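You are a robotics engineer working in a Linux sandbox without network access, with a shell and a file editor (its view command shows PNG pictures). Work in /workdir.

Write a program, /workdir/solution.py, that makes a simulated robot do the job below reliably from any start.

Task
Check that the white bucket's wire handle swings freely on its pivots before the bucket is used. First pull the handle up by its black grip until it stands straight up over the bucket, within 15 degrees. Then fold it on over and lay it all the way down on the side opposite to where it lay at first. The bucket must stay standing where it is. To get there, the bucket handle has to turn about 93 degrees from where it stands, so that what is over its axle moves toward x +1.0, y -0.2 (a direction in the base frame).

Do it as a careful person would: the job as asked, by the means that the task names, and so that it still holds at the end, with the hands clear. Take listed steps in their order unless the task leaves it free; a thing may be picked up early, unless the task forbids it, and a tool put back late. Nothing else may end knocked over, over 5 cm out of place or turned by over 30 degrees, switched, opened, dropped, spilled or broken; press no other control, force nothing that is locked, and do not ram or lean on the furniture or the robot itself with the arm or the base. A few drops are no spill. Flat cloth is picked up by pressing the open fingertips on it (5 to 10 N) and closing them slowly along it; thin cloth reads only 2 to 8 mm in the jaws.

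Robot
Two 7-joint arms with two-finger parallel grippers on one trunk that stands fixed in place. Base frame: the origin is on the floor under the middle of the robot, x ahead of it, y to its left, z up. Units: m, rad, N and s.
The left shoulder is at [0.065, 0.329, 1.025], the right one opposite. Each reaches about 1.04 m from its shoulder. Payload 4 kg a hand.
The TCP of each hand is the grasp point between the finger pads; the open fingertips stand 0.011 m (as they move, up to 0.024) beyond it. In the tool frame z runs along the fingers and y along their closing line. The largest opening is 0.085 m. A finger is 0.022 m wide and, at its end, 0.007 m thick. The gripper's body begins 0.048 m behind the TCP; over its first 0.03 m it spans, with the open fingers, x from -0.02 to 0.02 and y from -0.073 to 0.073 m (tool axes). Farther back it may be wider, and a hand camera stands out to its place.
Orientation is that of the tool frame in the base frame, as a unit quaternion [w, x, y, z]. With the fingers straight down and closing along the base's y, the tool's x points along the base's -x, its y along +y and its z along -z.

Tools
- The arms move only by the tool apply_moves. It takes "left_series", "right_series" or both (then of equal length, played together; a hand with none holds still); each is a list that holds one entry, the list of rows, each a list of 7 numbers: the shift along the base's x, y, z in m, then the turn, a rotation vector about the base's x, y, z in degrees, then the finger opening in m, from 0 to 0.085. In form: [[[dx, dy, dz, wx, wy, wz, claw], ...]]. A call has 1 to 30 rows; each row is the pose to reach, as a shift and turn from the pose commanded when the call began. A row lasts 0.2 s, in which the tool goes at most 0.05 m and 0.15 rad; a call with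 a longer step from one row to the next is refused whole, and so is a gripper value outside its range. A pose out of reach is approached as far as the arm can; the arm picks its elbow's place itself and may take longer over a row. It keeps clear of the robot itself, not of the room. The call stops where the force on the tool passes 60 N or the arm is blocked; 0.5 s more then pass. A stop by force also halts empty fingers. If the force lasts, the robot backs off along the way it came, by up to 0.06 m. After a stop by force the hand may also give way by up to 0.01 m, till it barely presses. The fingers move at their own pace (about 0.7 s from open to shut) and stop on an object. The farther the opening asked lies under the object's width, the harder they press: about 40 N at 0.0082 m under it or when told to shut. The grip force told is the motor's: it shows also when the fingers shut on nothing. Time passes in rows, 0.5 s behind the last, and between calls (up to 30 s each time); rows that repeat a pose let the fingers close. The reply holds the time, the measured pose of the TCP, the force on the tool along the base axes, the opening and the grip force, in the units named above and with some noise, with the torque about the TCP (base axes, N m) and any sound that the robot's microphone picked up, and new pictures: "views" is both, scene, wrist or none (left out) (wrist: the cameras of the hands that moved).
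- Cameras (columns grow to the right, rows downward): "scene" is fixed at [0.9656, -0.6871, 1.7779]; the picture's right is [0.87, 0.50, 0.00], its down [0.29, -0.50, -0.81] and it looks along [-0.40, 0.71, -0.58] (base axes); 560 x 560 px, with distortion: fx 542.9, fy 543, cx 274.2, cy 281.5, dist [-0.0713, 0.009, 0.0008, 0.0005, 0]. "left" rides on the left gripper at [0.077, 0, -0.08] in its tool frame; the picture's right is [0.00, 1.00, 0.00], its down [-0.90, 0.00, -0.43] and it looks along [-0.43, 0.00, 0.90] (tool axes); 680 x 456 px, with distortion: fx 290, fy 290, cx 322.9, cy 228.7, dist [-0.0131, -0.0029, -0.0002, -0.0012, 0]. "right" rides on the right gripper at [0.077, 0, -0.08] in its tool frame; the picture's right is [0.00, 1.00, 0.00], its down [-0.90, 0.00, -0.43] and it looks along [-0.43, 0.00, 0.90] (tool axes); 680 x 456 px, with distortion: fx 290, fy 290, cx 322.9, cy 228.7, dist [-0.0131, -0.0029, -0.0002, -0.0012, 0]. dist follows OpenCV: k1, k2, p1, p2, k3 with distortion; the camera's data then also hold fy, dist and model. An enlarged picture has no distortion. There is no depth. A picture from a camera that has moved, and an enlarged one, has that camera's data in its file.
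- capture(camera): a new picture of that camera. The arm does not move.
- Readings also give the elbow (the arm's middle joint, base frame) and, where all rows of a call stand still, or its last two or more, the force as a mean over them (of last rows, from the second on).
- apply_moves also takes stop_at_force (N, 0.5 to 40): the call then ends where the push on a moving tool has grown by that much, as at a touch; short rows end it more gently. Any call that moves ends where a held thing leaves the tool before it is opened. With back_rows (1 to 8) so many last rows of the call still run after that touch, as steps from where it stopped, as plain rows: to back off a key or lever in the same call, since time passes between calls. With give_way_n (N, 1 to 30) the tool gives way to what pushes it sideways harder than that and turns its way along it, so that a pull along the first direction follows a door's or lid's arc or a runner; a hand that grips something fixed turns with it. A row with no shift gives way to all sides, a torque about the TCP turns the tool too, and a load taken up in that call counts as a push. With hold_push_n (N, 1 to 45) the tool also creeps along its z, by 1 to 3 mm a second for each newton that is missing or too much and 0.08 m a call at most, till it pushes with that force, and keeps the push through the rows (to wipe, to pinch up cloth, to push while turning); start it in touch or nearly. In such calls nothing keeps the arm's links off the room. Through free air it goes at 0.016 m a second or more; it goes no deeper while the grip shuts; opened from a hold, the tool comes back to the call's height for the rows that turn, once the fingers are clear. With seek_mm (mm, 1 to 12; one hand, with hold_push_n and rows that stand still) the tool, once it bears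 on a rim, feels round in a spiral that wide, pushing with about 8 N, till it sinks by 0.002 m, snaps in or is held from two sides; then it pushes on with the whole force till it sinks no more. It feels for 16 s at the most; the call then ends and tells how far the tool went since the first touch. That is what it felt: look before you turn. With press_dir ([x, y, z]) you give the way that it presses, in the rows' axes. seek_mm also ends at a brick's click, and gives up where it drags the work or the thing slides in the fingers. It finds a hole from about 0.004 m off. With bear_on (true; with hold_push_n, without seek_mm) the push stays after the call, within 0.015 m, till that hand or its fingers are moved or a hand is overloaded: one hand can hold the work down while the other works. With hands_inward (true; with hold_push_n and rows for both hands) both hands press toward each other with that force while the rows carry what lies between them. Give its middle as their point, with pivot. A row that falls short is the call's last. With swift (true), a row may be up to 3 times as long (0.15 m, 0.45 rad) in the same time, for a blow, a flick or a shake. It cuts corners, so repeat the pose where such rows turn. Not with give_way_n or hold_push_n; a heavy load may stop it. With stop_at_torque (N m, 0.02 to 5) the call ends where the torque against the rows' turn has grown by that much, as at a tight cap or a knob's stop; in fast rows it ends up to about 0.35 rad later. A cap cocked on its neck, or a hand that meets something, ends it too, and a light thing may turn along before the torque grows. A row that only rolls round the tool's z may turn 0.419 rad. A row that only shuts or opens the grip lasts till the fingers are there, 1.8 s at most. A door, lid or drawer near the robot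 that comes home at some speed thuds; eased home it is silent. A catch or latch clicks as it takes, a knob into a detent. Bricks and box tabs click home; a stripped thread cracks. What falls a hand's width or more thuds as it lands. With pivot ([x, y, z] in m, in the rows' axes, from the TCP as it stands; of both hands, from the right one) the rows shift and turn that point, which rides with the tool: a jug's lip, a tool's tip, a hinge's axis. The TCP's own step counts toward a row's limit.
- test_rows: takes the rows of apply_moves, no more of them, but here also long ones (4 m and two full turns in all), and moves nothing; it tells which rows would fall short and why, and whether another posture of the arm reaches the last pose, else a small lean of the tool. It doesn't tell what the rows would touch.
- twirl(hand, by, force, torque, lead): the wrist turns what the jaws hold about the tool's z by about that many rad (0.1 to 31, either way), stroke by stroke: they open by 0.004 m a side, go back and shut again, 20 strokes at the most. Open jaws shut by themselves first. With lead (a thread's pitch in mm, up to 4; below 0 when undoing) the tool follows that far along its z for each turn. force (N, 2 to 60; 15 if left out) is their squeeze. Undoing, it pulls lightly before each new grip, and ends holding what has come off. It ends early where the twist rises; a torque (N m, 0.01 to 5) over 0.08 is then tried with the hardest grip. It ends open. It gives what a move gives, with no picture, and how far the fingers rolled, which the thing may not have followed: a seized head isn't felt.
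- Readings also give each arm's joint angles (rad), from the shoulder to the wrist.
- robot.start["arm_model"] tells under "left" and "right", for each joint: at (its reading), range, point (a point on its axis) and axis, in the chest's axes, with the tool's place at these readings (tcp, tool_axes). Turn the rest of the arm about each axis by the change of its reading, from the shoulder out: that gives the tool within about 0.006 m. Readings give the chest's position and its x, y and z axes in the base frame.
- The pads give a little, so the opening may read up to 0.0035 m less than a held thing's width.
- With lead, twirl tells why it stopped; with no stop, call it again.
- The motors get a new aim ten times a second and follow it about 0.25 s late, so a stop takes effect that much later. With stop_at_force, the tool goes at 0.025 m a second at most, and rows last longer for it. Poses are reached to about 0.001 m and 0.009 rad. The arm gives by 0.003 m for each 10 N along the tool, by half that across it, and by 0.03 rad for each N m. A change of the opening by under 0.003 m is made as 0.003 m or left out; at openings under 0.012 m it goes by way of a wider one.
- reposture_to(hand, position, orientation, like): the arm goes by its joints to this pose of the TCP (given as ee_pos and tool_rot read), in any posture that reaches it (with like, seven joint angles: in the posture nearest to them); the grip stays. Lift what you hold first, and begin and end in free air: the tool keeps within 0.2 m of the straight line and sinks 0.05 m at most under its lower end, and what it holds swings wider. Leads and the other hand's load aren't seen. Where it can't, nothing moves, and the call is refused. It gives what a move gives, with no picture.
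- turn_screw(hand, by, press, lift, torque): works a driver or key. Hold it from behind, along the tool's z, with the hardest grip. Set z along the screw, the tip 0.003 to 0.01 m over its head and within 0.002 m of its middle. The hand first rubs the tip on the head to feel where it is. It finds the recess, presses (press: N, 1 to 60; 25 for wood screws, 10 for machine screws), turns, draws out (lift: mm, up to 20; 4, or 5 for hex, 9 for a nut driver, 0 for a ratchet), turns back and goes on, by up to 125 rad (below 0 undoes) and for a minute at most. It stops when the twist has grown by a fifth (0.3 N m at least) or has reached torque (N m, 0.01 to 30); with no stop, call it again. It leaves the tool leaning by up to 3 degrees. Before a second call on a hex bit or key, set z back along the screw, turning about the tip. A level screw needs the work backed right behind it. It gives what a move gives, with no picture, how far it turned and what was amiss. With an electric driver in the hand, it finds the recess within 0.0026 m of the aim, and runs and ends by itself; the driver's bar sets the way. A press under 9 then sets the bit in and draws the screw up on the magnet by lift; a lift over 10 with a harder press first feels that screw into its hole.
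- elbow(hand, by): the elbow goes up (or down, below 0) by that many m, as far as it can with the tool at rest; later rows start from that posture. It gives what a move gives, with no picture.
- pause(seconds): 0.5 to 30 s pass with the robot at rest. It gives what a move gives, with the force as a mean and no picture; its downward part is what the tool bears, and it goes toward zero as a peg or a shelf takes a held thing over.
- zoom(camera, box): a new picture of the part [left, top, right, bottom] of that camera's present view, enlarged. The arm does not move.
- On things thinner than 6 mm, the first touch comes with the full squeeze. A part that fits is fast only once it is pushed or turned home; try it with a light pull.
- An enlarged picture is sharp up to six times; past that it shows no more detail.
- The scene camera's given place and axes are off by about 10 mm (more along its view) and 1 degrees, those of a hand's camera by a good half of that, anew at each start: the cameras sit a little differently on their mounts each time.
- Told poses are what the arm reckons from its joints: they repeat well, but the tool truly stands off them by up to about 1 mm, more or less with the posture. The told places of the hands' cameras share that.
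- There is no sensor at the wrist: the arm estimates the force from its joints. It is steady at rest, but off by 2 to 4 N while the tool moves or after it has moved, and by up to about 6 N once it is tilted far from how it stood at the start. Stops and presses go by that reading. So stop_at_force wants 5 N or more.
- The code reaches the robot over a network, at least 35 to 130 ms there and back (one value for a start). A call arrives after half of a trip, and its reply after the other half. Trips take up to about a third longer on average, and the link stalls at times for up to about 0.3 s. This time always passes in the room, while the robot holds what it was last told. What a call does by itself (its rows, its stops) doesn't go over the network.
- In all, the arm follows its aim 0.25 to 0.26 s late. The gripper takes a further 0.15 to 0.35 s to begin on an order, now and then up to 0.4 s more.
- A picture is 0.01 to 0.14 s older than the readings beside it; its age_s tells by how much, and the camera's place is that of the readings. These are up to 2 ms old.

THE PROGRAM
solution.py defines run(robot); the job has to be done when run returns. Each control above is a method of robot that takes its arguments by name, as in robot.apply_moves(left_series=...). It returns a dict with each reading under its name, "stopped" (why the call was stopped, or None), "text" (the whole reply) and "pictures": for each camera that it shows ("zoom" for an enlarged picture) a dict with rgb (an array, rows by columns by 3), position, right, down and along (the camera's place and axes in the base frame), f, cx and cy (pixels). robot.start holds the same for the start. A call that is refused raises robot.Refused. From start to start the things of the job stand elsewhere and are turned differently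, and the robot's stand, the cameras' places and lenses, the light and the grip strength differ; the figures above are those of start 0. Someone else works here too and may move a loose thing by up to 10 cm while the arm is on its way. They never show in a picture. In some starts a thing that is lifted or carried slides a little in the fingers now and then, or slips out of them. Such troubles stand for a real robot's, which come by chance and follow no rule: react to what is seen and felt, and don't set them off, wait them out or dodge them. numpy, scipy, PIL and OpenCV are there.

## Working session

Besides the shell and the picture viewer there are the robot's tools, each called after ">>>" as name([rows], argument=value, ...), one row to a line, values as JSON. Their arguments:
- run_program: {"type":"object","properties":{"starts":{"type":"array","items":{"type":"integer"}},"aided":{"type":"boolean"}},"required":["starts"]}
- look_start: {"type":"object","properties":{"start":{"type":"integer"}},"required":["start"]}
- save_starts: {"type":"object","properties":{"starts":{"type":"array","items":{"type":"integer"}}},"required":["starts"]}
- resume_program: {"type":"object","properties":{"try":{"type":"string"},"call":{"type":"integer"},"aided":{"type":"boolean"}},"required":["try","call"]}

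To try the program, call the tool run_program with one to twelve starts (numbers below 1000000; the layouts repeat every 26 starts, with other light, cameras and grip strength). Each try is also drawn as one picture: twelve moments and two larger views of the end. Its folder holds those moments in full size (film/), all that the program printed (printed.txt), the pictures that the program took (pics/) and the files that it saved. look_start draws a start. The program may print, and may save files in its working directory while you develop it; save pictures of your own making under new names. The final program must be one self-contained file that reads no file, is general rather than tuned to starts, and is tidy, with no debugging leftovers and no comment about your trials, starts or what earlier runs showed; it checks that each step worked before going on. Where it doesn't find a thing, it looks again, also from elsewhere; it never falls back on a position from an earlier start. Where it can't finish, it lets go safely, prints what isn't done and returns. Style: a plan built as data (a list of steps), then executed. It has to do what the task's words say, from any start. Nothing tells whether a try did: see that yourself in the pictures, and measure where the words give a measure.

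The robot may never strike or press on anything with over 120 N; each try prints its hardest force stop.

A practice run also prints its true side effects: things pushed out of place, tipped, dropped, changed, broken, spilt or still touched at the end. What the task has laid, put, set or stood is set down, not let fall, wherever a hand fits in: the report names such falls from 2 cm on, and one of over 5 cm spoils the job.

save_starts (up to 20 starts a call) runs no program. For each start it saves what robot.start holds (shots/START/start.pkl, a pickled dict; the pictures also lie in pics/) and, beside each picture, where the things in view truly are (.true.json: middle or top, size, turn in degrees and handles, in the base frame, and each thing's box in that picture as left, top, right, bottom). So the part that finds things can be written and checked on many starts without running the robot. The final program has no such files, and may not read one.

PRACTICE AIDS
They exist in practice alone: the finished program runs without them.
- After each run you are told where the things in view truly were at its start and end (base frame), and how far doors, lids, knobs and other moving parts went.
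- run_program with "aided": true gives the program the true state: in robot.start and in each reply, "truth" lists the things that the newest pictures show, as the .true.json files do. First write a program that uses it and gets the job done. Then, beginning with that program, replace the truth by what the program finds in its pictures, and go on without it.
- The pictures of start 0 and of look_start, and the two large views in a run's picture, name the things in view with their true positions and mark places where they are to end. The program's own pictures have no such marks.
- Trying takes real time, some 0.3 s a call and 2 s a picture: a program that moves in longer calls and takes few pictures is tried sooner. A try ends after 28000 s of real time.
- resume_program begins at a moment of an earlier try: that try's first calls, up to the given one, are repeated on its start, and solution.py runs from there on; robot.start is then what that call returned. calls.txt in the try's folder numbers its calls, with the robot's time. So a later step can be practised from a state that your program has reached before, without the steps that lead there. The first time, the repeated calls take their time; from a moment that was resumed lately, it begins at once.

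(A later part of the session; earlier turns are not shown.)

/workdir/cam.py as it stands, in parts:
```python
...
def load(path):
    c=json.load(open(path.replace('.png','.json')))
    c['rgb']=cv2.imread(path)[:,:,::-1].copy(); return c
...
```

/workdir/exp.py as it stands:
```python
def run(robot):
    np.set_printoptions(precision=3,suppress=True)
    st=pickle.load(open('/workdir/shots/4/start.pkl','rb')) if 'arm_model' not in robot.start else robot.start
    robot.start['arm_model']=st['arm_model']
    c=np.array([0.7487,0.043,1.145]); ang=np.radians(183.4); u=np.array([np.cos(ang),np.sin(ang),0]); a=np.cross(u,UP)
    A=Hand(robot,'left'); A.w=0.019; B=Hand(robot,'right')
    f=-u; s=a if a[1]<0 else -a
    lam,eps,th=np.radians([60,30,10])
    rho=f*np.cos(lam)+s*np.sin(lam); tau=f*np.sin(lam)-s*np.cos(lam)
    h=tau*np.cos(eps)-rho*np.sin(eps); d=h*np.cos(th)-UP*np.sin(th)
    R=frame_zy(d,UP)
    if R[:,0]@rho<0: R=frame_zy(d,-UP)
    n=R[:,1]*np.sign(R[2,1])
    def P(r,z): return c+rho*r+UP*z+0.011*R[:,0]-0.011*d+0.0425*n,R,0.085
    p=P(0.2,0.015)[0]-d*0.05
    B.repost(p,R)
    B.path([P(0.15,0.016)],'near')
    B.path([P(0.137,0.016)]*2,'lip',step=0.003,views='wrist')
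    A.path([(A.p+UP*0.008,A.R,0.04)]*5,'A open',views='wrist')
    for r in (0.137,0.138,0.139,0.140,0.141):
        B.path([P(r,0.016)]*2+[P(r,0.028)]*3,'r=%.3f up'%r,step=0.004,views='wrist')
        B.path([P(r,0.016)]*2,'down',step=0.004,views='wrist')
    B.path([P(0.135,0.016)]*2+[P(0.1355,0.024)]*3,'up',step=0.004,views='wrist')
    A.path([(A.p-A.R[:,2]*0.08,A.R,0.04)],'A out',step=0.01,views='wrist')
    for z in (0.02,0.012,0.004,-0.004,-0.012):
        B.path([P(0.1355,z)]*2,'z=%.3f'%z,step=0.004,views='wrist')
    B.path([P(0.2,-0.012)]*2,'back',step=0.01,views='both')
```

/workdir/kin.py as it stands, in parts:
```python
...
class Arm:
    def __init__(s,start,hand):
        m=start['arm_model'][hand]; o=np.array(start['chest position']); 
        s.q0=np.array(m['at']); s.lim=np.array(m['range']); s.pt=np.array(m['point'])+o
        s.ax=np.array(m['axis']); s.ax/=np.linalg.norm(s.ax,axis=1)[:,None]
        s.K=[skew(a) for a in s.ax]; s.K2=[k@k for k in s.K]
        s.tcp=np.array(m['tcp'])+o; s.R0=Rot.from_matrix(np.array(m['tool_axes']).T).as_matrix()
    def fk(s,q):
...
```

```bash
mkdir -p /workdir/src && cd /workdir && cat > src/a_head.py <<'E'
"""Swing a bucket's wire handle up, over and down onto the other side.

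One hand (the carrier) pinches the black grip lightly, so that it can turn between the pads,
stands the handle upright and folds it on over. The rim keeps those fingers from going all the
way down, so the other hand (the helper) puts a fingertip under the wire and eases it home.

The handle's angle is in degrees: 0 is level on its first side, 90 upright, 180 level opposite.
"""
import itertools
from dataclasses import dataclass, replace

import cv2
import numpy as np
from scipy.ndimage import map_coordinates
from scipy.optimize import least_squares
from scipy.spatial.transform import Rotation

UP = np.array([0.0, 0.0, 1.0])
HANDS = ("left", "right")

# The bucket, in m from the middle of the handle's axle.
ARC = 0.146
GRIP_RADIUS = 0.0102
GRIP_HALF = 0.046
WIRE_RADIUS = 0.002
LIP_OUTSIDE = 0.1385
LIP_TOP = 0.020
FOOT = -0.245
FIRST_REST, UPRIGHT, HAND_OVER, LAST_REST = -3.0, 90.0, 160.0, 183.0

# The fingers.
OPEN, LOOSE, PINCH = 0.085, 0.029, 0.0188
PAD_HALF = 0.011
SHALLOW, DEEP = 0.006, 0.014


def unit(v):
    return np.asarray(v, float) / np.linalg.norm(v)


def turn(axis, degrees):
    return Rotation.from_rotvec(np.radians(degrees) * np.asarray(axis)).as_matrix()


def cos(degrees):
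    return np.cos(np.radians(degrees))


def sin(degrees):
    return np.sin(np.radians(degrees))


def tool_axes(along, camera_side):
    """Tool frame whose fingers point `along`, with the hand's camera toward `camera_side`."""
    z = unit(along)
    x = unit(camera_side - z * (camera_side @ z))
    return np.column_stack([x, np.cross(z, x), z])


def fingertip(opening):
    """How far the fingertips stand beyond the TCP."""
    return 0.011 + 0.013 * np.sqrt(max(0.0, 1 - (opening / OPEN) ** 2))


@dataclass(frozen=True)
class Pose:
    place: np.ndarray
    axes: np.ndarray
    opening: float = OPEN

    def shifted(self, by):
        return replace(self, place=self.place + by)

    def drawn_back(self, by):
        return self.shifted(-by * self.axes[:, 2])


@dataclass(frozen=True)
class Bucket:
    centre: np.ndarray
    heading: float
    angle: float = FIRST_REST

    @property
    def first_side(self):
        return np.array([cos(self.heading), sin(self.heading), 0.0])

    @property
    def axle(self):
        return np.cross(self.first_side, UP)

    def spoke(self, angle):
        return self.first_side * cos(angle) + UP * sin(angle)

    def grip(self, angle):
        return self.centre + ARC * self.spoke(angle)


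E
cat > src/c_plan.py <<'E'
# ---------------------------------------------------------------- where the hands go

@dataclass(frozen=True)
class Carry:
    """How the carrier holds the grip: skewed off the spoke, and finally pitched down."""
    hand: str
    skew: float
    pitch: float
    camera: int

    def pose(self, bucket, angle, depth, opening):
        """The fingers round the grip, their leading corner `depth` past its axis."""
        along = bucket.axle * sin(self.skew) - bucket.first_side * cos(self.skew)
        pitch = np.interp(angle, [20, UPRIGHT], [0, self.pitch])
        axes = turn(bucket.axle, pitch) @ tool_axes(along, self.camera * np.cross(UP, along))
        past = (depth - PAD_HALF * abs(sin(self.skew))) / cos(self.skew)
        aim = bucket.grip(angle) - 0.015 * sin(self.skew) * bucket.axle
        return Pose(aim + axes[:, 2] * (past - fingertip(opening)), axes, opening)

    def waiting(self, bucket):
        return self.pose(bucket, FIRST_REST, SHALLOW, LOOSE).drawn_back(0.05)

    def parked(self, bucket):
        return replace(self.waiting(bucket).shifted(0.17 * UP), opening=OPEN)

    def cleared(self, bucket):
        return self.pose(bucket, HAND_OVER, DEEP, LOOSE).drawn_back(0.08).shifted(0.03 * UP)

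    def route(self, bucket):
        swing = [self.pose(bucket, a, DEEP, PINCH) for a in np.linspace(FIRST_REST, HAND_OVER, 9)]
        return [self.parked(bucket), self.waiting(bucket), *swing, self.cleared(bucket)]


@dataclass(frozen=True)
class Help:
    """Where the helper's lower fingertip meets the wire: `round_by` degrees from the grip."""
    hand: str
    side: int
    round_by: float
    slant: float
    pitch: float = 10.0

    def outward(self, bucket):
        return self.side * bucket.axle * sin(self.round_by) - bucket.first_side * cos(self.round_by)

    def wire_height(self, angle):
        return ARC * cos(self.round_by) * sin(angle) - WIRE_RADIUS

    def pose(self, bucket, radius, height):
        """The inner corner of the lower pad at this radius, and this height over the axle."""
        out = self.outward(bucket)
        onward = self.side * np.cross(out, UP) * np.sign(np.cross(bucket.axle, UP) @ -bucket.first_side)
        level = onward * cos(self.slant) - out * sin(self.slant)
        along = level * cos(self.pitch) - UP * sin(self.pitch)
        axes = tool_axes(along, out * cos(self.slant) + onward * sin(self.slant))
        above = UP * cos(self.pitch) + level * sin(self.pitch)
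        corner = bucket.centre + radius * out + height * UP
        return Pose(corner + PAD_HALF * axes[:, 0] - fingertip(OPEN) * along + OPEN / 2 * above, axes)

    def waiting(self, bucket):
        return self.pose(bucket, LIP_OUTSIDE + 0.04, LIP_TOP).drawn_back(0.06)

    def parked(self, bucket):
        return self.waiting(bucket).drawn_back(0.06).shifted(0.12 * UP)

    def route(self, bucket):
        return [self.parked(bucket), self.waiting(bucket), self.pose(bucket, LIP_OUTSIDE, LIP_TOP),
                self.pose(bucket, LIP_OUTSIDE + 0.015, -0.015)]


class Arm:
    """Kinematics of one arm, from the model that the robot gives."""
    HAND_BALLS = np.array([[0, 0, -0.06, 0.045], [0, 0, -0.13, 0.045], [0, 0, -0.19, 0.046],
                           [0, 0, -0.25, 0.046], [0.077, 0, -0.095, 0.03]])
    RADII = np.r_[HAND_BALLS[:, 3], np.full(9, 0.055)]

    def __init__(self, start, hand):
        model = start["arm_model"][hand]
        chest, chest_axes = np.array(start["chest position"]), np.array(start["chest axes"]).T
        self.at, self.range = np.array(model["at"]), np.array(model["range"])
        self.points = chest + np.array(model["point"]) @ chest_axes.T
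        self.axes = np.array([unit(chest_axes @ a) for a in model["axis"]])
        self.tcp = chest + chest_axes @ model["tcp"]
        self.tool = Rotation.from_matrix(chest_axes @ np.array(model["tool_axes"]).T).as_matrix()
        self.shoulder = self.points[1]
        self.hand_length = np.linalg.norm(self.points[5] - self.tcp)
        self.reach = sum(np.linalg.norm(self.points[i + 2] - self.points[i]) for i in (1, 3))

    def forward(self, joints):
        """The tool's pose, and each joint's place and axis."""
        rot, shift = np.eye(3), np.zeros(3)
        points, axes = np.empty((7, 3)), np.empty((7, 3))
        for i, change in enumerate(joints - self.at):
            points[i], axes[i] = rot @ self.points[i] + shift, rot @ self.axes[i]
            rot = rot @ cv2.Rodrigues(self.axes[i] * change)[0]
            shift = points[i] - rot @ self.points[i]
        return Pose(rot @ self.tcp + shift, rot @ self.tool), points, axes

    def solve(self, goal, joints):
        """Joint angles for a pose, sought from the given ones; None if there are none."""
        for _ in range(30):
            now, points, axes = self.forward(joints)
            error = np.r_[goal.place - now.place, 0.3 * cv2.Rodrigues(goal.axes @ now.axes.T)[0][:, 0]]
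            if np.linalg.norm(error) < 5e-4:
                return joints
            jacobian = np.r_[np.cross(axes, now.place - points).T, 0.3 * axes.T]
            step = jacobian.T @ np.linalg.solve(jacobian @ jacobian.T + 1e-4 * np.eye(6), error)
            joints = np.clip(joints + step * min(1, 0.4 / np.abs(step).max()), *self.range.T)
        return None

    def balls(self, joints):
        """Centres of the balls (of RADII) that cover the hand, forearm and upper arm."""
        tool, points, _ = self.forward(joints)
        return np.r_[tool.place + self.HAND_BALLS[:, :3] @ tool.axes.T,
                     np.linspace(points[5], points[3], 5), np.linspace(points[3], points[1], 5)[1:]]

    def follow(self, route, joints):
        """The postures along a route from a first guess; None if it can't be followed."""
        postures = []
        for goal in route:
            joints = self.solve(goal, joints)
            if joints is None or (postures and np.abs(joints - postures[-1]).max() > 1.0):
                return None
            postures.append(joints)
        return np.array(postures)

    def ease(self, postures, bucket):
        """Up to 1: how far postures keep from joint ends, a straight wrist, bucket, counter and trunk."""
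        balls = np.array([self.balls(q) for q in postures])
        off = balls - bucket.centre
        beside = np.linalg.norm(off[..., :2], axis=-1) - LIP_OUTSIDE
        room = np.hypot(np.maximum(beside, 0), np.maximum(off[..., 2] - LIP_TOP, 0)) - self.RADII
        return min(1.0, np.minimum(postures - self.range[:, 0], self.range[:, 1] - postures).min() / 0.45,
                   np.abs(postures[:, 5]).min() / 0.4, room.min() / 0.012,
                   (off[:, :10, 2] - FOOT - 0.10).min() / 0.12,
                   (np.linalg.norm(balls[..., :2], axis=-1).min() - 0.12) / 0.08)

    def easiest(self, route, bucket):
        """(ease, postures) of the best way found to follow a route; (0, None) if there is none."""
        best = 0.0, None
        wrists = [p.place - self.hand_length * p.axes[:, 2] for p in route]
        if np.linalg.norm(np.array(wrists) - self.shoulder, axis=1).max() > self.reach - 0.005:
            return best
        for swivel, roll, bend in itertools.product((0.0, -0.7, 0.7), (-1.2, 1.2), (-1.0, 1.0)):
            postures = self.follow(route, np.array([-swivel, 0.5, swivel, 1.5, roll, bend, 0.0]))
            ease = 0.0 if postures is None else self.ease(postures, bucket)
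            if ease > best[0]:
                best = ease, postures
            if ease >= 1:
                break
        return best


def choose_holds(arms, bucket):
    """The best pair of ways for carrier and helper, each with the posture that it begins in."""
    def rated(ways, cost):
        found = []
        for way in ways:
            ease, postures = arms[way.hand].easiest(way.route(bucket), bucket)
            if ease > 0.2:
                balls = np.array([arms[way.hand].balls(q) for q in postures])
                found.append((ease - cost(way), way, postures[0], balls))
        return found

    def gap(a, b):
        return (np.linalg.norm(a[:, None, :, None] - b[None, :, None], axis=-1)
                - Arm.RADII[:, None] - Arm.RADII).min()

    carries = rated([Carry(*c) for c in itertools.product(HANDS, (0, -15, 15, -30, 30, -42, 42), (26, 14), (1, -1))],
                    lambda c: (c.skew / 60) ** 2 + (26 - c.pitch) / 120)
    helps = rated([Help(*h) for h in itertools.product(HANDS, (1, -1), (48, 55, 62), (22, 35, 50))],
                  lambda h: (h.round_by - 48) / 60 + abs(h.slant - 35) / 200)
    pairs = []
    for (merit_a, carry, first_a, balls_a), (merit_b, help_, first_b, balls_b) in itertools.product(carries, helps):
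        if carry.hand != help_.hand:
            apart = min(gap(balls_a, balls_b[:2]), gap(balls_a[-2:], balls_b))
            if apart > 0.02:
                pairs.append((merit_a + merit_b + min(apart, 0.07) / 0.1, carry, first_a, help_, first_b, merit_a, merit_b, apart))
    return max(pairs, key=lambda p: p[0])[1:] if pairs else None


E
cat > plantest.py <<'E'
import sys,pickle,json,time
exec(open('src/a_head.py').read()+open('src/c_plan.py').read())
np.set_printoptions(precision=2,suppress=True,linewidth=200)
def truth(i):
    t=json.load(open(f'shots/{i}/pics/000_scene.true.json'))['things']; h=t[0]
    v=np.array(h['handles'][0])-h['pivot']
    return Bucket(np.array(h['pivot']),np.degrees(np.arctan2(v[1],v[0]))%360)
for i in map(int,sys.argv[1:]):
    st=pickle.load(open(f'shots/{i}/start.pkl','rb')); arms={h:Arm(st,h) for h in HANDS}; b=truth(i); t=time.time()
    r=choose_holds(arms,b)
    if r is None: print(i,'NONE'); continue
    print(i,b.centre,round(b.heading),list(vars(r[0]).values()),r[1],list(vars(r[2]).values()),r[3],np.array(r[4:]),round(time.time()-t))
E
export OMP_NUM_THREADS=1; python3 plantest.py $(seq 0 12) > /tmp/p1 & python3 plantest.py $(seq 13 25) > /tmp/p2; wait; cat /tmp/p1 /tmp/p2
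```

```text
0 [0.77 0.01 1.15] 167 ['left', 0, 26, 1] [-0.35  0.08 -1.18  2.   -0.95 -0.76 -0.69] ['right', -1, 48, 22, 10.0] [-0.49  0.65 -0.49  0.84 -1.    1.05 -0.25] [0.49 0.94 0.07] 3
1 [0.67 0.01 1.15] 172 ['left', 0, 26, 1] [ 0.46 -0.04 -0.72  2.05 -1.34 -1.09 -0.52] ['right', -1, 48, 35, 10.0] [-0.5   0.83 -0.6   0.51 -0.9   1.47 -0.32] [0.34 1.   0.08] 3
2 [0.72 0.02 1.15] 213 ['right', 15, 26, -1] [-0.68  0.02 -0.62  2.01 -1.9   0.97  0.56] ['left', 1, 48, 35, 10.0] [-0.36  0.26  0.07  1.41 -1.44  1.19  0.03] [0.4 1.  0.1] 3
3 [0.66 0.1  1.15] 156 ['left', -42, 26, 1] [-0.55  0.2  -0.01  1.8  -1.52  1.68  0.43] ['right', -1, 48, 35, 10.0] [-0.06  0.25  0.2   1.42 -1.47  1.18  0.03] [0.28 1.   0.14] 3
4 [0.75 0.04 1.15] 184 ['left', 0, 26, 1] [ 0.59  0.23 -0.59  1.81 -1.31 -1.31 -0.44] ['right', -1, 62, 22, 10.0] [-0.42  0.66 -0.46  0.83 -1.01  1.06 -0.26] [0.99 0.7  0.09] 3
5 [ 0.76 -0.04  1.15] 191 ['right', -15, 26, -1] [ 0.39  0.2  -0.73  1.86 -1.28 -1.26 -0.46] ['left', 1, 55, 35, 10.0] [-0.44  0.76 -0.52  0.65 -0.94  1.21 -0.31] [0.8  0.88 0.06] 3
6 [0.78 0.13 1.15] 102 ['left', 15, 26, 1] [-0.52  0.7  -0.05  1.01 -1.54  1.58  0.13] ['right', -1, 48, 35, 10.0] [ 0.56  0.15 -0.56  1.57 -1.63 -1.13 -0.05] [0.94 1.   0.05] 1
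7 [0.72 0.11 1.15] 211 ['right', 0, 26, -1] [-0.53  0.62 -1.84  2.02 -0.82 -0.99 -0.26] ['left', 1, 48, 35, 10.0] [-0.88  0.49 -0.54  1.13 -1.14  1.22 -0.08] [0.44 1.   0.08] 2
8 [ 0.75 -0.04  1.15] 167 ['left', 0, 26, 1] [ 0.33  0.1  -0.67  1.95 -1.1  -0.89 -0.6 ] ['right', -1, 48, 22, 10.0] [-0.6   0.66 -0.56  0.84 -0.97  1.12 -0.24] [0.64 0.94 0.07] 3
9 [0.74 0.04 1.15] 172 ['left', 15, 26, 1] [ 0.61  0.22 -0.61  1.82 -1.35 -1.39 -0.43] ['right', -1, 55, 35, 10.0] [-0.44  0.79 -0.54  0.58 -0.92  1.29 -0.32] [0.82 0.88 0.06] 3
10 [ 0.73 -0.06  1.15] 250 ['right', 0, 26, -1] [-0.88  0.76 -0.97  1.19 -1.    1.23  0.1 ] ['left', 1, 48, 35, 10.0] [-0.16 -0.26 -0.71  1.85 -1.98 -0.41  0.19] [1.   1.   0.08] 2
11 [0.7  0.14 1.15] 176 ['right', 15, 26, -1] [ 0.76  0.4  -0.73  1.63 -1.22 -1.37 -0.36] ['left', 1, 62, 22, 10.0] [-0.81  0.8  -0.84  0.67 -0.73  1.31 -0.31] [0.7  0.7  0.11] 3
12 [ 0.72 -0.11  1.15] 101 ['left', 15, 26, 1] [-0.22  0.41 -0.18  1.51 -1.65  1.17  0.37] ['right', -1, 55, 22, 10.0] [ 0.44 -0.08 -0.54  1.77 -1.76 -1.34 -0.09] [0.94 0.82 0.05] 2
13 [ 0.72 -0.    1.15] 263 ['right', -15, 26, -1] [-0.4   0.56 -0.12  1.26 -1.53  1.47  0.24] ['left', 1, 48, 35, 10.0] [ 0.42 -0.13 -0.58  1.8  -1.78 -1.08 -0.04] [0.94 1.   0.05] 2
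14 [0.71 0.23 1.15] 178 ['left', -42, 26, 1] [-1.1   0.04 -0.43  1.99 -1.62  1.44  0.46] ['right', -1, 48, 22, 10.0] [ 0.    0.7  -0.2   0.7  -1.11  1.01 -0.33] [0.04 0.94 0.13] 3
15 [ 0.73 -0.06  1.15] 203 ['right', 30, 26, -1] [-0.9   0.16 -0.67  1.89 -1.67  1.17  0.48] ['left', 1, 48, 35, 10.0] [-0.45  0.49 -0.33  1.09 -1.21  1.1  -0.1 ] [0.52 1.   0.12] 3
16 [ 0.76 -0.07  1.15] 250 ['right', -15, 26, -1] [-0.45  0.41 -0.06  1.5  -1.62  1.36  0.34] ['left', 1, 48, 35, 10.0] [ 0.29 -0.12 -0.38  1.81 -1.75 -0.53  0.05] [0.94 1.   0.05] 1
17 [0.7  0.03 1.15] 99 ['left', 0, 26, 1] [-0.6   0.78 -0.57  0.95 -1.18  1.55  0.07] ['right', -1, 48, 35, 10.0] [-0.   -0.23 -0.89  1.81 -1.9  -0.91  0.02] [0.81 0.83 0.08] 2
18 [0.74 0.16 1.15] 169 ['left', -42, 26, -1] [-0.29  0.17  0.28  1.84  1.5  -1.52  0.43] ['right', -1, 48, 22, 10.0] [-0.14  0.54 -0.25  1.   -1.17  0.88 -0.21] [0.28 0.94 0.13] 3
19 [0.73 0.17 1.15] 97 ['left', 15, 26, 1] [-0.91  0.94 -1.    0.82 -0.81  1.44 -0.08] ['right', -1, 48, 50, 10.0] [ 0.54  0.05 -0.64  1.66 -1.66 -1.03 -0.05] [0.94 0.82 0.06] 1
20 [ 0.69 -0.01  1.15] 188 ['right', 0, 26, -1] [ 0.44  0.   -0.69  2.02 -1.29 -1.06 -0.53] ['left', 1, 48, 22, 10.0] [-0.54  0.58 -0.44  0.96 -1.11  1.18 -0.16] [0.43 0.94 0.07] 3
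21 [ 0.74 -0.05  1.15] 260 ['right', -15, 26, -1] [-0.44  0.57 -0.09  1.23 -1.54  1.49  0.23] ['left', 1, 48, 35, 10.0] [ 0.44 -0.05 -0.54  1.75 -1.72 -1.01 -0.05] [0.94 1.   0.05] 1
22 [0.71 0.03 1.15] 173 ['right', 15, 26, -1] [ 0.61  0.22 -0.69  1.84 -1.27 -1.24 -0.45] ['left', 1, 62, 22, 10.0] [-0.58  0.73 -0.59  0.72 -0.93  1.24 -0.27] [0.83 0.7  0.11] 3
23 [0.78 0.12 1.15] 176 ['left', 15, 26, 1] [ 0.45  0.19 -0.58  1.85 -1.33 -1.3  -0.45] ['right', -1, 62, 35, 10.0] [-0.28  0.76 -0.43  0.62 -0.96  1.13 -0.34] [0.82 0.77 0.06] 3
24 [0.76 0.01 1.15] 107 ['left', 15, 26, 1] [-0.37  0.44 -0.1   1.46 -1.62  1.29  0.34] ['right', -1, 48, 35, 10.0] [-0.03 -0.22 -0.53  1.86 -1.89 -0.42  0.15] [0.94 0.99 0.05] 1
25 [0.78 0.01 1.15] 165 ['left', 0, 26, 1] [-0.34  0.86 -1.96  2.   -0.8  -1.54 -0.01] ['right', -1, 48, 22, 10.0] [-0.48  0.63 -0.48  0.87 -1.01  1.01 -0.25] [0.5  0.94 0.07] 2
```

```bash
cd /workdir && ls -la && ls src runs && cat src/a_head.py && cat src/c_plan.py
```

```text
total 64
drwxr-xr-x  7 agent agent 4096 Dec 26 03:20 .
drwxr-xr-x 22 root  root  4096 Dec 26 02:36 ..
-rw-r--r--  1 agent agent  698 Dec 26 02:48 cam.py
-rw-r--r--  1 agent agent 2213 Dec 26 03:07 common.py
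-rw-r--r--  1 agent agent 1503 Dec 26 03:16 exp.py
-rw-r--r--  1 agent agent 1586 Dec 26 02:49 kin.py
-rw-r--r--  1 agent agent  518 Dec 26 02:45 mont.py
drwxr-xr-x  2 agent agent 4096 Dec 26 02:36 pics
-rw-r--r--  1 agent agent  724 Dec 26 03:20 plantest.py
drwxr-xr-x 11 agent agent 4096 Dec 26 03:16 runs
-rw-r--r--  1 agent agent  139 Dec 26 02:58 short.sh
drwxr-xr-x 28 agent agent 4096 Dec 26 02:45 shots
-rw-r--r--  1 agent agent 5302 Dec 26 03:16 solution.py
drwxr-xr-x  2 agent agent 4096 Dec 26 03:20 src
drwxr-xr-x  3 agent agent 4096 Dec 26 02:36 start0
runs:
003_start3
004_start3
005_start4
006_start4
007_start4
008_start4
009_start4
010_start4
011_start4

src:
a_head.py
c_plan.py
"""Swing a bucket's wire handle up, over and down onto the other side.

One hand (the carrier) pinches the black grip lightly, so that it can turn between the pads,
stands the handle upright and folds it on over. The rim keeps those fingers from going all the
way down, so the other hand (the helper) puts a fingertip under the wire and eases it home.

The handle's angle is in degrees: 0 is level on its first side, 90 upright, 180 level opposite.
"""
import itertools
from dataclasses import dataclass, replace

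import cv2
import numpy as np
from scipy.ndimage import map_coordinates
from scipy.optimize import least_squares
from scipy.spatial.transform import Rotation

UP = np.array([0.0, 0.0, 1.0])
HANDS = ("left", "right")

# The bucket, in m from the middle of the handle's axle.
ARC = 0.146
GRIP_RADIUS = 0.0102
GRIP_HALF = 0.046
WIRE_RADIUS = 0.002
LIP_OUTSIDE = 0.1385
LIP_TOP = 0.020
FOOT = -0.245
FIRST_REST, UPRIGHT, HAND_OVER, LAST_REST = -3.0, 90.0, 160.0, 183.0

# The fingers.
OPEN, LOOSE, PINCH = 0.085, 0.029, 0.0188
PAD_HALF = 0.011
SHALLOW, DEEP = 0.006, 0.014


def unit(v):
    return np.asarray(v, float) / np.linalg.norm(v)


def turn(axis, degrees):
    return Rotation.from_rotvec(np.radians(degrees) * np.asarray(axis)).as_matrix()


def cos(degrees):
    return np.cos(np.radians(degrees))


def sin(degrees):
    return np.sin(np.radians(degrees))


def tool_axes(along, camera_side):
    """Tool frame whose fingers point `along`, with the hand's camera toward `camera_side`."""
    z = unit(along)
    x = unit(camera_side - z * (camera_side @ z))
    return np.column_stack([x, np.cross(z, x), z])


def fingertip(opening):
    """How far the fingertips stand beyond the TCP."""
    return 0.011 + 0.013 * np.sqrt(max(0.0, 1 - (opening / OPEN) ** 2))


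@dataclass(frozen=True)
class Pose:
    place: np.ndarray
    axes: np.ndarray
    opening: float = OPEN

    def shifted(self, by):
        return replace(self, place=self.place + by)

    def drawn_back(self, by):
        return self.shifted(-by * self.axes[:, 2])


@dataclass(frozen=True)
class Bucket:
    centre: np.ndarray
    heading: float
    angle: float = FIRST_REST

    @property
    def first_side(self):
        return np.array([cos(self.heading), sin(self.heading), 0.0])

    @property
    def axle(self):
        return np.cross(self.first_side, UP)

    def spoke(self, angle):
        return self.first_side * cos(angle) + UP * sin(angle)

    def grip(self, angle):
        return self.centre + ARC * self.spoke(angle)


# ---------------------------------------------------------------- where the hands go

@dataclass(frozen=True)
class Carry:
    """How the carrier holds the grip: skewed off the spoke, and finally pitched down."""
    hand: str
    skew: float
    pitch: float
    camera: int

    def pose(self, bucket, angle, depth, opening):
        """The fingers round the grip, their leading corner `depth` past its axis."""
        along = bucket.axle * sin(self.skew) - bucket.first_side * cos(self.skew)
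        pitch = np.interp(angle, [20, UPRIGHT], [0, self.pitch])
        axes = turn(bucket.axle, pitch) @ tool_axes(along, self.camera * np.cross(UP, along))
        past = (depth - PAD_HALF * abs(sin(self.skew))) / cos(self.skew)
        aim = bucket.grip(angle) - 0.015 * sin(self.skew) * bucket.axle
        return Pose(aim + axes[:, 2] * (past - fingertip(opening)), axes, opening)

    def waiting(self, bucket):
        return self.pose(bucket, FIRST_REST, SHALLOW, LOOSE).drawn_back(0.05)

    def parked(self, bucket):
        return replace(self.waiting(bucket).shifted(0.17 * UP), opening=OPEN)

    def cleared(self, bucket):
        return self.pose(bucket, HAND_OVER, DEEP, LOOSE).drawn_back(0.08).shifted(0.03 * UP)

    def route(self, bucket):
        swing = [self.pose(bucket, a, DEEP, PINCH) for a in np.linspace(FIRST_REST, HAND_OVER, 9)]
        return [self.parked(bucket), self.waiting(bucket), *swing, self.cleared(bucket)]


@dataclass(frozen=True)
class Help:
    """Where the helper's lower fingertip meets the wire: `round_by` degrees from the grip."""
    hand: str
    side: int
    round_by: float
    slant: float
    pitch: float = 10.0

    def outward(self, bucket):
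        return self.side * bucket.axle * sin(self.round_by) - bucket.first_side * cos(self.round_by)

    def wire_height(self, angle):
        return ARC * cos(self.round_by) * sin(angle) - WIRE_RADIUS

    def pose(self, bucket, radius, height):
        """The inner corner of the lower pad at this radius, and this height over the axle."""
        out = self.outward(bucket)
        onward = self.side * np.cross(out, UP) * np.sign(np.cross(bucket.axle, UP) @ -bucket.first_side)
        level = onward * cos(self.slant) - out * sin(self.slant)
        along = level * cos(self.pitch) - UP * sin(self.pitch)
        axes = tool_axes(along, out * cos(self.slant) + onward * sin(self.slant))
        above = UP * cos(self.pitch) + level * sin(self.pitch)
        corner = bucket.centre + radius * out + height * UP
        return Pose(corner + PAD_HALF * axes[:, 0] - fingertip(OPEN) * along + OPEN / 2 * above, axes)

    def waiting(self, bucket):
        return self.pose(bucket, LIP_OUTSIDE + 0.04, LIP_TOP).drawn_back(0.06)

    def parked(self, bucket):
        return self.waiting(bucket).drawn_back(0.06).shifted(0.12 * UP)

    def route(self, bucket):
        return [self.parked(bucket), self.waiting(bucket), self.pose(bucket, LIP_OUTSIDE, LIP_TOP),
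                self.pose(bucket, LIP_OUTSIDE + 0.015, -0.015)]


class Arm:
    """Kinematics of one arm, from the model that the robot gives."""
    HAND_BALLS = np.array([[0, 0, -0.06, 0.045], [0, 0, -0.13, 0.045], [0, 0, -0.19, 0.046],
                           [0, 0, -0.25, 0.046], [0.077, 0, -0.095, 0.03]])
    RADII = np.r_[HAND_BALLS[:, 3], np.full(9, 0.055)]

    def __init__(self, start, hand):
        model = start["arm_model"][hand]
        chest, chest_axes = np.array(start["chest position"]), np.array(start["chest axes"]).T
        self.at, self.range = np.array(model["at"]), np.array(model["range"])
        self.points = chest + np.array(model["point"]) @ chest_axes.T
        self.axes = np.array([unit(chest_axes @ a) for a in model["axis"]])
        self.tcp = chest + chest_axes @ model["tcp"]
        self.tool = Rotation.from_matrix(chest_axes @ np.array(model["tool_axes"]).T).as_matrix()
        self.shoulder = self.points[1]
        self.hand_length = np.linalg.norm(self.points[5] - self.tcp)
        self.reach = sum(np.linalg.norm(self.points[i + 2] - self.points[i]) for i in (1, 3))

    def forward(self, joints):
        """The tool's pose, and each joint's place and axis."""
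        rot, shift = np.eye(3), np.zeros(3)
        points, axes = np.empty((7, 3)), np.empty((7, 3))
        for i, change in enumerate(joints - self.at):
            points[i], axes[i] = rot @ self.points[i] + shift, rot @ self.axes[i]
            rot = rot @ cv2.Rodrigues(self.axes[i] * change)[0]
            shift = points[i] - rot @ self.points[i]
        return Pose(rot @ self.tcp + shift, rot @ self.tool), points, axes

    def solve(self, goal, joints):
        """Joint angles for a pose, sought from the given ones; None if there are none."""
        for _ in range(30):
            now, points, axes = self.forward(joints)
            error = np.r_[goal.place - now.place, 0.3 * cv2.Rodrigues(goal.axes @ now.axes.T)[0][:, 0]]
            if np.linalg.norm(error) < 5e-4:
                return joints
            jacobian = np.r_[np.cross(axes, now.place - points).T, 0.3 * axes.T]
            step = jacobian.T @ np.linalg.solve(jacobian @ jacobian.T + 1e-4 * np.eye(6), error)
            joints = np.clip(joints + step * min(1, 0.4 / np.abs(step).max()), *self.range.T)
        return None

    def balls(self, joints):
        """Centres of the balls (of RADII) that cover the hand, forearm and upper arm."""
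        tool, points, _ = self.forward(joints)
        return np.r_[tool.place + self.HAND_BALLS[:, :3] @ tool.axes.T,
                     np.linspace(points[5], points[3], 5), np.linspace(points[3], points[1], 5)[1:]]

    def follow(self, route, joints):
        """The postures along a route from a first guess; None if it can't be followed."""
        postures = []
        for goal in route:
            joints = self.solve(goal, joints)
            if joints is None or (postures and np.abs(joints - postures[-1]).max() > 1.0):
                return None
            postures.append(joints)
        return np.array(postures)

    def ease(self, postures, bucket):
        """Up to 1: how far postures keep from joint ends, a straight wrist, bucket, counter and trunk."""
        balls = np.array([self.balls(q) for q in postures])
        off = balls - bucket.centre
        beside = np.linalg.norm(off[..., :2], axis=-1) - LIP_OUTSIDE
        room = np.hypot(np.maximum(beside, 0), np.maximum(off[..., 2] - LIP_TOP, 0)) - self.RADII
        return min(1.0, np.minimum(postures - self.range[:, 0], self.range[:, 1] - postures).min() / 0.45,
                   np.abs(postures[:, 5]).min() / 0.4, room.min() / 0.012,
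                   (off[:, :10, 2] - FOOT - 0.10).min() / 0.12,
                   (np.linalg.norm(balls[..., :2], axis=-1).min() - 0.12) / 0.08)

    def easiest(self, route, bucket):
        """(ease, postures) of the best way found to follow a route; (0, None) if there is none."""
        best = 0.0, None
        wrists = [p.place - self.hand_length * p.axes[:, 2] for p in route]
        if np.linalg.norm(np.array(wrists) - self.shoulder, axis=1).max() > self.reach - 0.005:
            return best
        for swivel, roll, bend in itertools.product((0.0, -0.7, 0.7), (-1.2, 1.2), (-1.0, 1.0)):
            postures = self.follow(route, np.array([-swivel, 0.5, swivel, 1.5, roll, bend, 0.0]))
            ease = 0.0 if postures is None else self.ease(postures, bucket)
            if ease > best[0]:
                best = ease, postures
            if ease >= 1:
                break
        return best


def choose_holds(arms, bucket):
    """The best pair of ways for carrier and helper, each with the posture that it begins in."""
    def rated(ways, cost):
        found = []
        for way in ways:
            ease, postures = arms[way.hand].easiest(way.route(bucket), bucket)
            if ease > 0.2:
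                balls = np.array([arms[way.hand].balls(q) for q in postures])
                found.append((ease - cost(way), way, postures[0], balls))
        return found

    def gap(a, b):
        return (np.linalg.norm(a[:, None, :, None] - b[None, :, None], axis=-1)
                - Arm.RADII[:, None] - Arm.RADII).min()

    carries = rated([Carry(*c) for c in itertools.product(HANDS, (0, -15, 15, -30, 30, -42, 42), (26, 14), (1, -1))],
                    lambda c: (c.skew / 60) ** 2 + (26 - c.pitch) / 120)
    helps = rated([Help(*h) for h in itertools.product(HANDS, (1, -1), (48, 55, 62), (22, 35, 50))],
                  lambda h: (h.round_by - 48) / 60 + abs(h.slant - 35) / 200)
    pairs = []
    for (merit_a, carry, first_a, balls_a), (merit_b, help_, first_b, balls_b) in itertools.product(carries, helps):
        if carry.hand != help_.hand:
            apart = min(gap(balls_a, balls_b[:2]), gap(balls_a[-2:], balls_b))
            if apart > 0.02:
                pairs.append((merit_a + merit_b + min(apart, 0.07) / 0.1, carry, first_a, help_, first_b, merit_a, merit_b, apart))
    return max(pairs, key=lambda p: p[0])[1:] if pairs else None
```

```bash
cd /workdir && cat common.py exp.py plantest.py cam.py mont.py short.sh; nproc; free -g
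```

```text
import pickle
UP=np.array([0,0,1.])
def pose(r,h):
    q=r[h+'_tool_rot']; return np.array(r[h+'_ee_pos']),Rot.from_quat([q[1],q[2],q[3],q[0]]).as_matrix()
def frame_zy(z,y):
    z=np.array(z,float);z/=np.linalg.norm(z);y=np.array(y,float);y-=z*(y@z);y/=np.linalg.norm(y)
    return np.c_[np.cross(y,z),y,z]
def quat(R):
    x,y,z,w=Rot.from_matrix(R).as_quat(); return [float(v) for v in (w,x,y,z)]
class Hand:
    def __init__(s,robot,h):
        s.robot=robot;s.h=h;s.r=robot.start;s.p,s.R=pose(s.r,h);s.arm=Arm(robot.start,h);s.w=0.085
    def best(s,p,R):
        rng=np.random.default_rng(0);best=None
        for k in range(60):
            q=rng.uniform(-1.5,1.5,7);q[3]=1.5
            q,ok=s.arm.ik(p,R,q)
            if not ok: continue
            P=s.arm.fk(q)[2]
            sc=np.min(np.minimum(q-s.arm.lim[:,0],s.arm.lim[:,1]-q))+2*P[3][2]+(P[3][1]*(1 if s.h=='left' else -1))
            if best is None or sc>best[0]: best=(sc,q)
        return best[1]
    def repost(s,p,R,q=None):
        if q is None: q=s.best(p,R)
        s.r=s.robot.reposture_to(hand=s.h,position=[float(v) for v in p],orientation=quat(R),like=[float(v) for v in q])
        s.p,s.R=np.array(p),R; s.log('repost',q)
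    def log(s,*a):
        r=s.r;h=s.h
        tr=[(t['name'],t.get('now'),t['centre'],t.get('tilt')) for t in r.get('truth',[]) if t['name'].startswith('bucket')]
        print(*a,r['clock'],r['stopped'],r[h+'_ee_pos'],'F',r[h+'_contact_force'],'w',r[h+'_gripper_width'],r[h+'_finger_force'],r[h+'_joint angles'],tr,[l for l in r['text'].split('\n') if 'reach' in l or 'sound' in l or 'heard' in l])
    def path(s,poses,name='',step=0.02,**kw):
        rows=[];p,R,w=s.p,s.R,s.w
        for P,Q,W in poses:
            rv=Rot.from_matrix(Q@R.T).as_rotvec()
            n=int(max(np.linalg.norm(P-p)/step,np.linalg.norm(rv)/0.14))+1
            for k in range(1,n+1):
                Rk=Rot.from_rotvec(rv*k/n).as_matrix()@R
                rows.append([float(v) for v in (*(p+(P-p)*k/n-s.p),*np.degrees(Rot.from_matrix(Rk@s.R.T).as_rotvec()),W)])
            p,R,w=P,Q,W
        kw.setdefault('views','none')
        s.r=s.robot.apply_moves(**{s.h+'_series':[rows]},**kw); s.p,s.R,s.w=p,R,w; s.log(name)
def run(robot):
    np.set_printoptions(precision=3,suppress=True)
    st=pickle.load(open('/workdir/shots/4/start.pkl','rb')) if 'arm_model' not in robot.start else robot.start
    robot.start['arm_model']=st['arm_model']
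    c=np.array([0.7487,0.043,1.145]); ang=np.radians(183.4); u=np.array([np.cos(ang),np.sin(ang),0]); a=np.cross(u,UP)
    A=Hand(robot,'left'); A.w=0.019; B=Hand(robot,'right')
    f=-u; s=a if a[1]<0 else -a
    lam,eps,th=np.radians([60,30,10])
    rho=f*np.cos(lam)+s*np.sin(lam); tau=f*np.sin(lam)-s*np.cos(lam)
    h=tau*np.cos(eps)-rho*np.sin(eps); d=h*np.cos(th)-UP*np.sin(th)
    R=frame_zy(d,UP)
    if R[:,0]@rho<0: R=frame_zy(d,-UP)
    n=R[:,1]*np.sign(R[2,1])
    def P(r,z): return c+rho*r+UP*z+0.011*R[:,0]-0.011*d+0.0425*n,R,0.085
    p=P(0.2,0.015)[0]-d*0.05
    B.repost(p,R)
    B.path([P(0.15,0.016)],'near')
    B.path([P(0.137,0.016)]*2,'lip',step=0.003,views='wrist')
    A.path([(A.p+UP*0.008,A.R,0.04)]*5,'A open',views='wrist')
    for r in (0.137,0.138,0.139,0.140,0.141):
        B.path([P(r,0.016)]*2+[P(r,0.028)]*3,'r=%.3f up'%r,step=0.004,views='wrist')
        B.path([P(r,0.016)]*2,'down',step=0.004,views='wrist')
    B.path([P(0.135,0.016)]*2+[P(0.1355,0.024)]*3,'up',step=0.004,views='wrist')
    A.path([(A.p-A.R[:,2]*0.08,A.R,0.04)],'A out',step=0.01,views='wrist')
    for z in (0.02,0.012,0.004,-0.004,-0.012):
        B.path([P(0.1355,z)]*2,'z=%.3f'%z,step=0.004,views='wrist')
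    B.path([P(0.2,-0.012)]*2,'back',step=0.01,views='both')
import sys,pickle,json,time
exec(open('src/a_head.py').read()+open('src/c_plan.py').read())
np.set_printoptions(precision=2,suppress=True,linewidth=200)
def truth(i):
    t=json.load(open(f'shots/{i}/pics/000_scene.true.json'))['things']; h=t[0]
    v=np.array(h['handles'][0])-h['pivot']
    return Bucket(np.array(h['pivot']),np.degrees(np.arctan2(v[1],v[0]))%360)
for i in map(int,sys.argv[1:]):
    st=pickle.load(open(f'shots/{i}/start.pkl','rb')); arms={h:Arm(st,h) for h in HANDS}; b=truth(i); t=time.time()
    r=choose_holds(arms,b)
    if r is None: print(i,'NONE'); continue
    print(i,b.centre,round(b.heading),list(vars(r[0]).values()),r[1],list(vars(r[2]).values()),r[3],np.array(r[4:]),round(time.time()-t))
import numpy as np, cv2, json
def load(path):
    c=json.load(open(path.replace('.png','.json')))
    c['rgb']=cv2.imread(path)[:,:,::-1].copy(); return c
def KR(c):
    return np.array([[c['f'],0,c['cx']],[0,c.get('fy',c['f']),c['cy']],[0,0,1.]]),np.array([c['right'],c['down'],c['along']],float)
def proj(c,P):
    K,R=KR(c); X=(np.atleast_2d(P)-np.array(c['position']))@R.T
    return cv2.projectPoints(X,np.zeros(3),np.zeros(3),K,np.array(c.get('dist',np.zeros(5)),float))[0][:,0]
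def ray(c,uv):
    K,R=KR(c); n=cv2.undistortPoints(np.array(uv,float).reshape(-1,1,2),K,np.array(c.get('dist',np.zeros(5)),float))[:,0]
    d=np.c_[n,np.ones(len(n))]@R; return d/np.linalg.norm(d,axis=1)[:,None]
import sys,cv2,numpy as np
out=sys.argv[1]; cols=int(sys.argv[2]); sc=float(sys.argv[3])
ims=[]
for f in sys.argv[4:]:
    im=cv2.imread(f); im=cv2.resize(im,None,fx=sc,fy=sc,interpolation=cv2.INTER_AREA)
    cv2.putText(im,f[-40:],(3,12),0,0.4,(0,255,255),1); ims.append(im)
h=max(i.shape[0] for i in ims); w=max(i.shape[1] for i in ims)
rows=(len(ims)+cols-1)//cols
M=np.zeros((rows*h,cols*w,3),np.uint8)
for k,i in enumerate(ims): M[k//cols*h:k//cols*h+i.shape[0],k%cols*w:k%cols*w+i.shape[1]]=i
cv2.imwrite(out,M)
sed -E "s/\[[-0-9., ]{45,}\] \[\(/[(/; s/'bucket handle', //; s/\('bucket', None, //; s/, \('finishing[^)]*\)//; s/None//g" $1/printed.txt
2
               total        used        free      shared  buff/cache   available
Mem:               3           0           3           0           0           3
Swap:              0           0           0
```

```bash
cd /workdir && python mont.py /tmp/m1.png 5 0.6 $(for i in $(seq 0 14); do echo shots/$i/pics/000_scene.png; done); ls runs/011_start4 runs/011_start4/pics; python -c "
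import pickle
st=pickle.load(open('shots/4/start.pkl','rb'))
print(st.keys()); print(st['text']); print({k:v for k,v in st['pictures']['left'].items() if k!='rgb'})
"; cat shots/4/pics/000_scene.true.json
```

```text
runs/011_start4:
calls.txt
film
film.png
pics
printed.txt
solution.py

runs/011_start4/pics:
019_left.json
019_left.png
019_scene.json
019_scene.png
023_right.json
023_right.png
024_left.json
024_left.png
026_right.json
026_right.png
027_right.json
027_right.png
028_right.json
028_right.png
030_right.json
030_right.png
031_right.json
031_right.png
032_right.json
032_right.png
034_right.json
034_right.png
035_right.json
035_right.png
036_right.json
036_right.png
038_right.json
038_right.png
039_right.json
039_right.png
040_left.json
040_left.png
042_right.json
042_right.png
043_right.json
043_right.png
044_right.json
044_right.png
045_right.json
045_right.png
047_right.json
047_right.png
048_right.json
048_right.png
048_scene.json
048_scene.png
dict_keys(['stopped', 'text', 'clock', 'left_ee_pos', 'left_tool_rot', 'left_contact_force', 'left_wrist_torque', 'left_gripper_width', 'left_finger_force', 'left_joint angles', 'left_elbow', 'right_ee_pos', 'right_tool_rot', 'right_contact_force', 'right_wrist_torque', 'right_gripper_width', 'right_finger_force', 'right_joint angles', 'right_elbow', 'chest position', 'chest axes', 'pictures', 'arm_model'])
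clock: 0.0
left_ee_pos: [0.3741, 0.3355, 1.1293]
left_tool_rot: [0.0, 0.003, 1.0, 0.002]
left_contact_force: [0.0, 0.0, 0.0]
left_wrist_torque: [0.0, 0.0, 0.0]
left_gripper_width: 0.0852
left_finger_force: 0.1
left_joint angles: [-1.913, -0.377, -1.342, 1.567, -0.367, 1.655, -2.583]
left_elbow: [0.104, 0.1748, 1.4142]
right_ee_pos: [0.3739, -0.3355, 1.1295]
right_tool_rot: [0.001, 0.0, 1.0, -0.001]
right_contact_force: [0.0, 0.0, 0.0]
right_wrist_torque: [0.0, 0.0, 0.0]
right_gripper_width: 0.0852
right_finger_force: 0.1
right_joint angles: [-1.916, -0.384, -1.332, 1.567, -0.375, 1.662, -2.576]
right_elbow: [0.106, -0.1721, 1.4119]
chest position: [0.0, -0.0001, 1.025]
chest axes: [[1.0, 0.0, 0.0], [0.0, 1.0, 0.0], [0.0, 0.0, 1.0]]
{'position': array([0.2969, 0.3348, 1.2087]), 'right': array([0.0053, 1.    , 0.0028]), 'down': array([ 0.9025, -0.0059,  0.4308]), 'along': array([ 4.308e-01,  2.000e-04, -9.025e-01]), 'f': 290.0, 'cx': 322.9, 'cy': 228.7, 'fy': 290.0, 'dist': array([-0.0131, -0.0029, -0.0002, -0.0012,  0.    ]), 'model': 'radial', 'age_s': 0.05}
{"time_s": 0.0, "things": [{"name": "bucket handle", "centre": [0.621, 0.036, 1.138], "handles": [[0.607, 0.035, 1.137]], "moves": "turns", "axis": [0.06, -1.0, 0.0], "pivot": [0.753, 0.044, 1.145], "now": 93.0, "shut_open": [93.0, -93.0], "box": [224, 391, 437, 433]}, {"name": "bucket", "centre": [0.753, 0.044, 1.032], "size": [0.28, 0.276, 0.265], "yaw": -87.0, "tilt": 0, "foot_top_z": [0.9, 1.165], "box": [227, 342, 439, 572]}]}
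```

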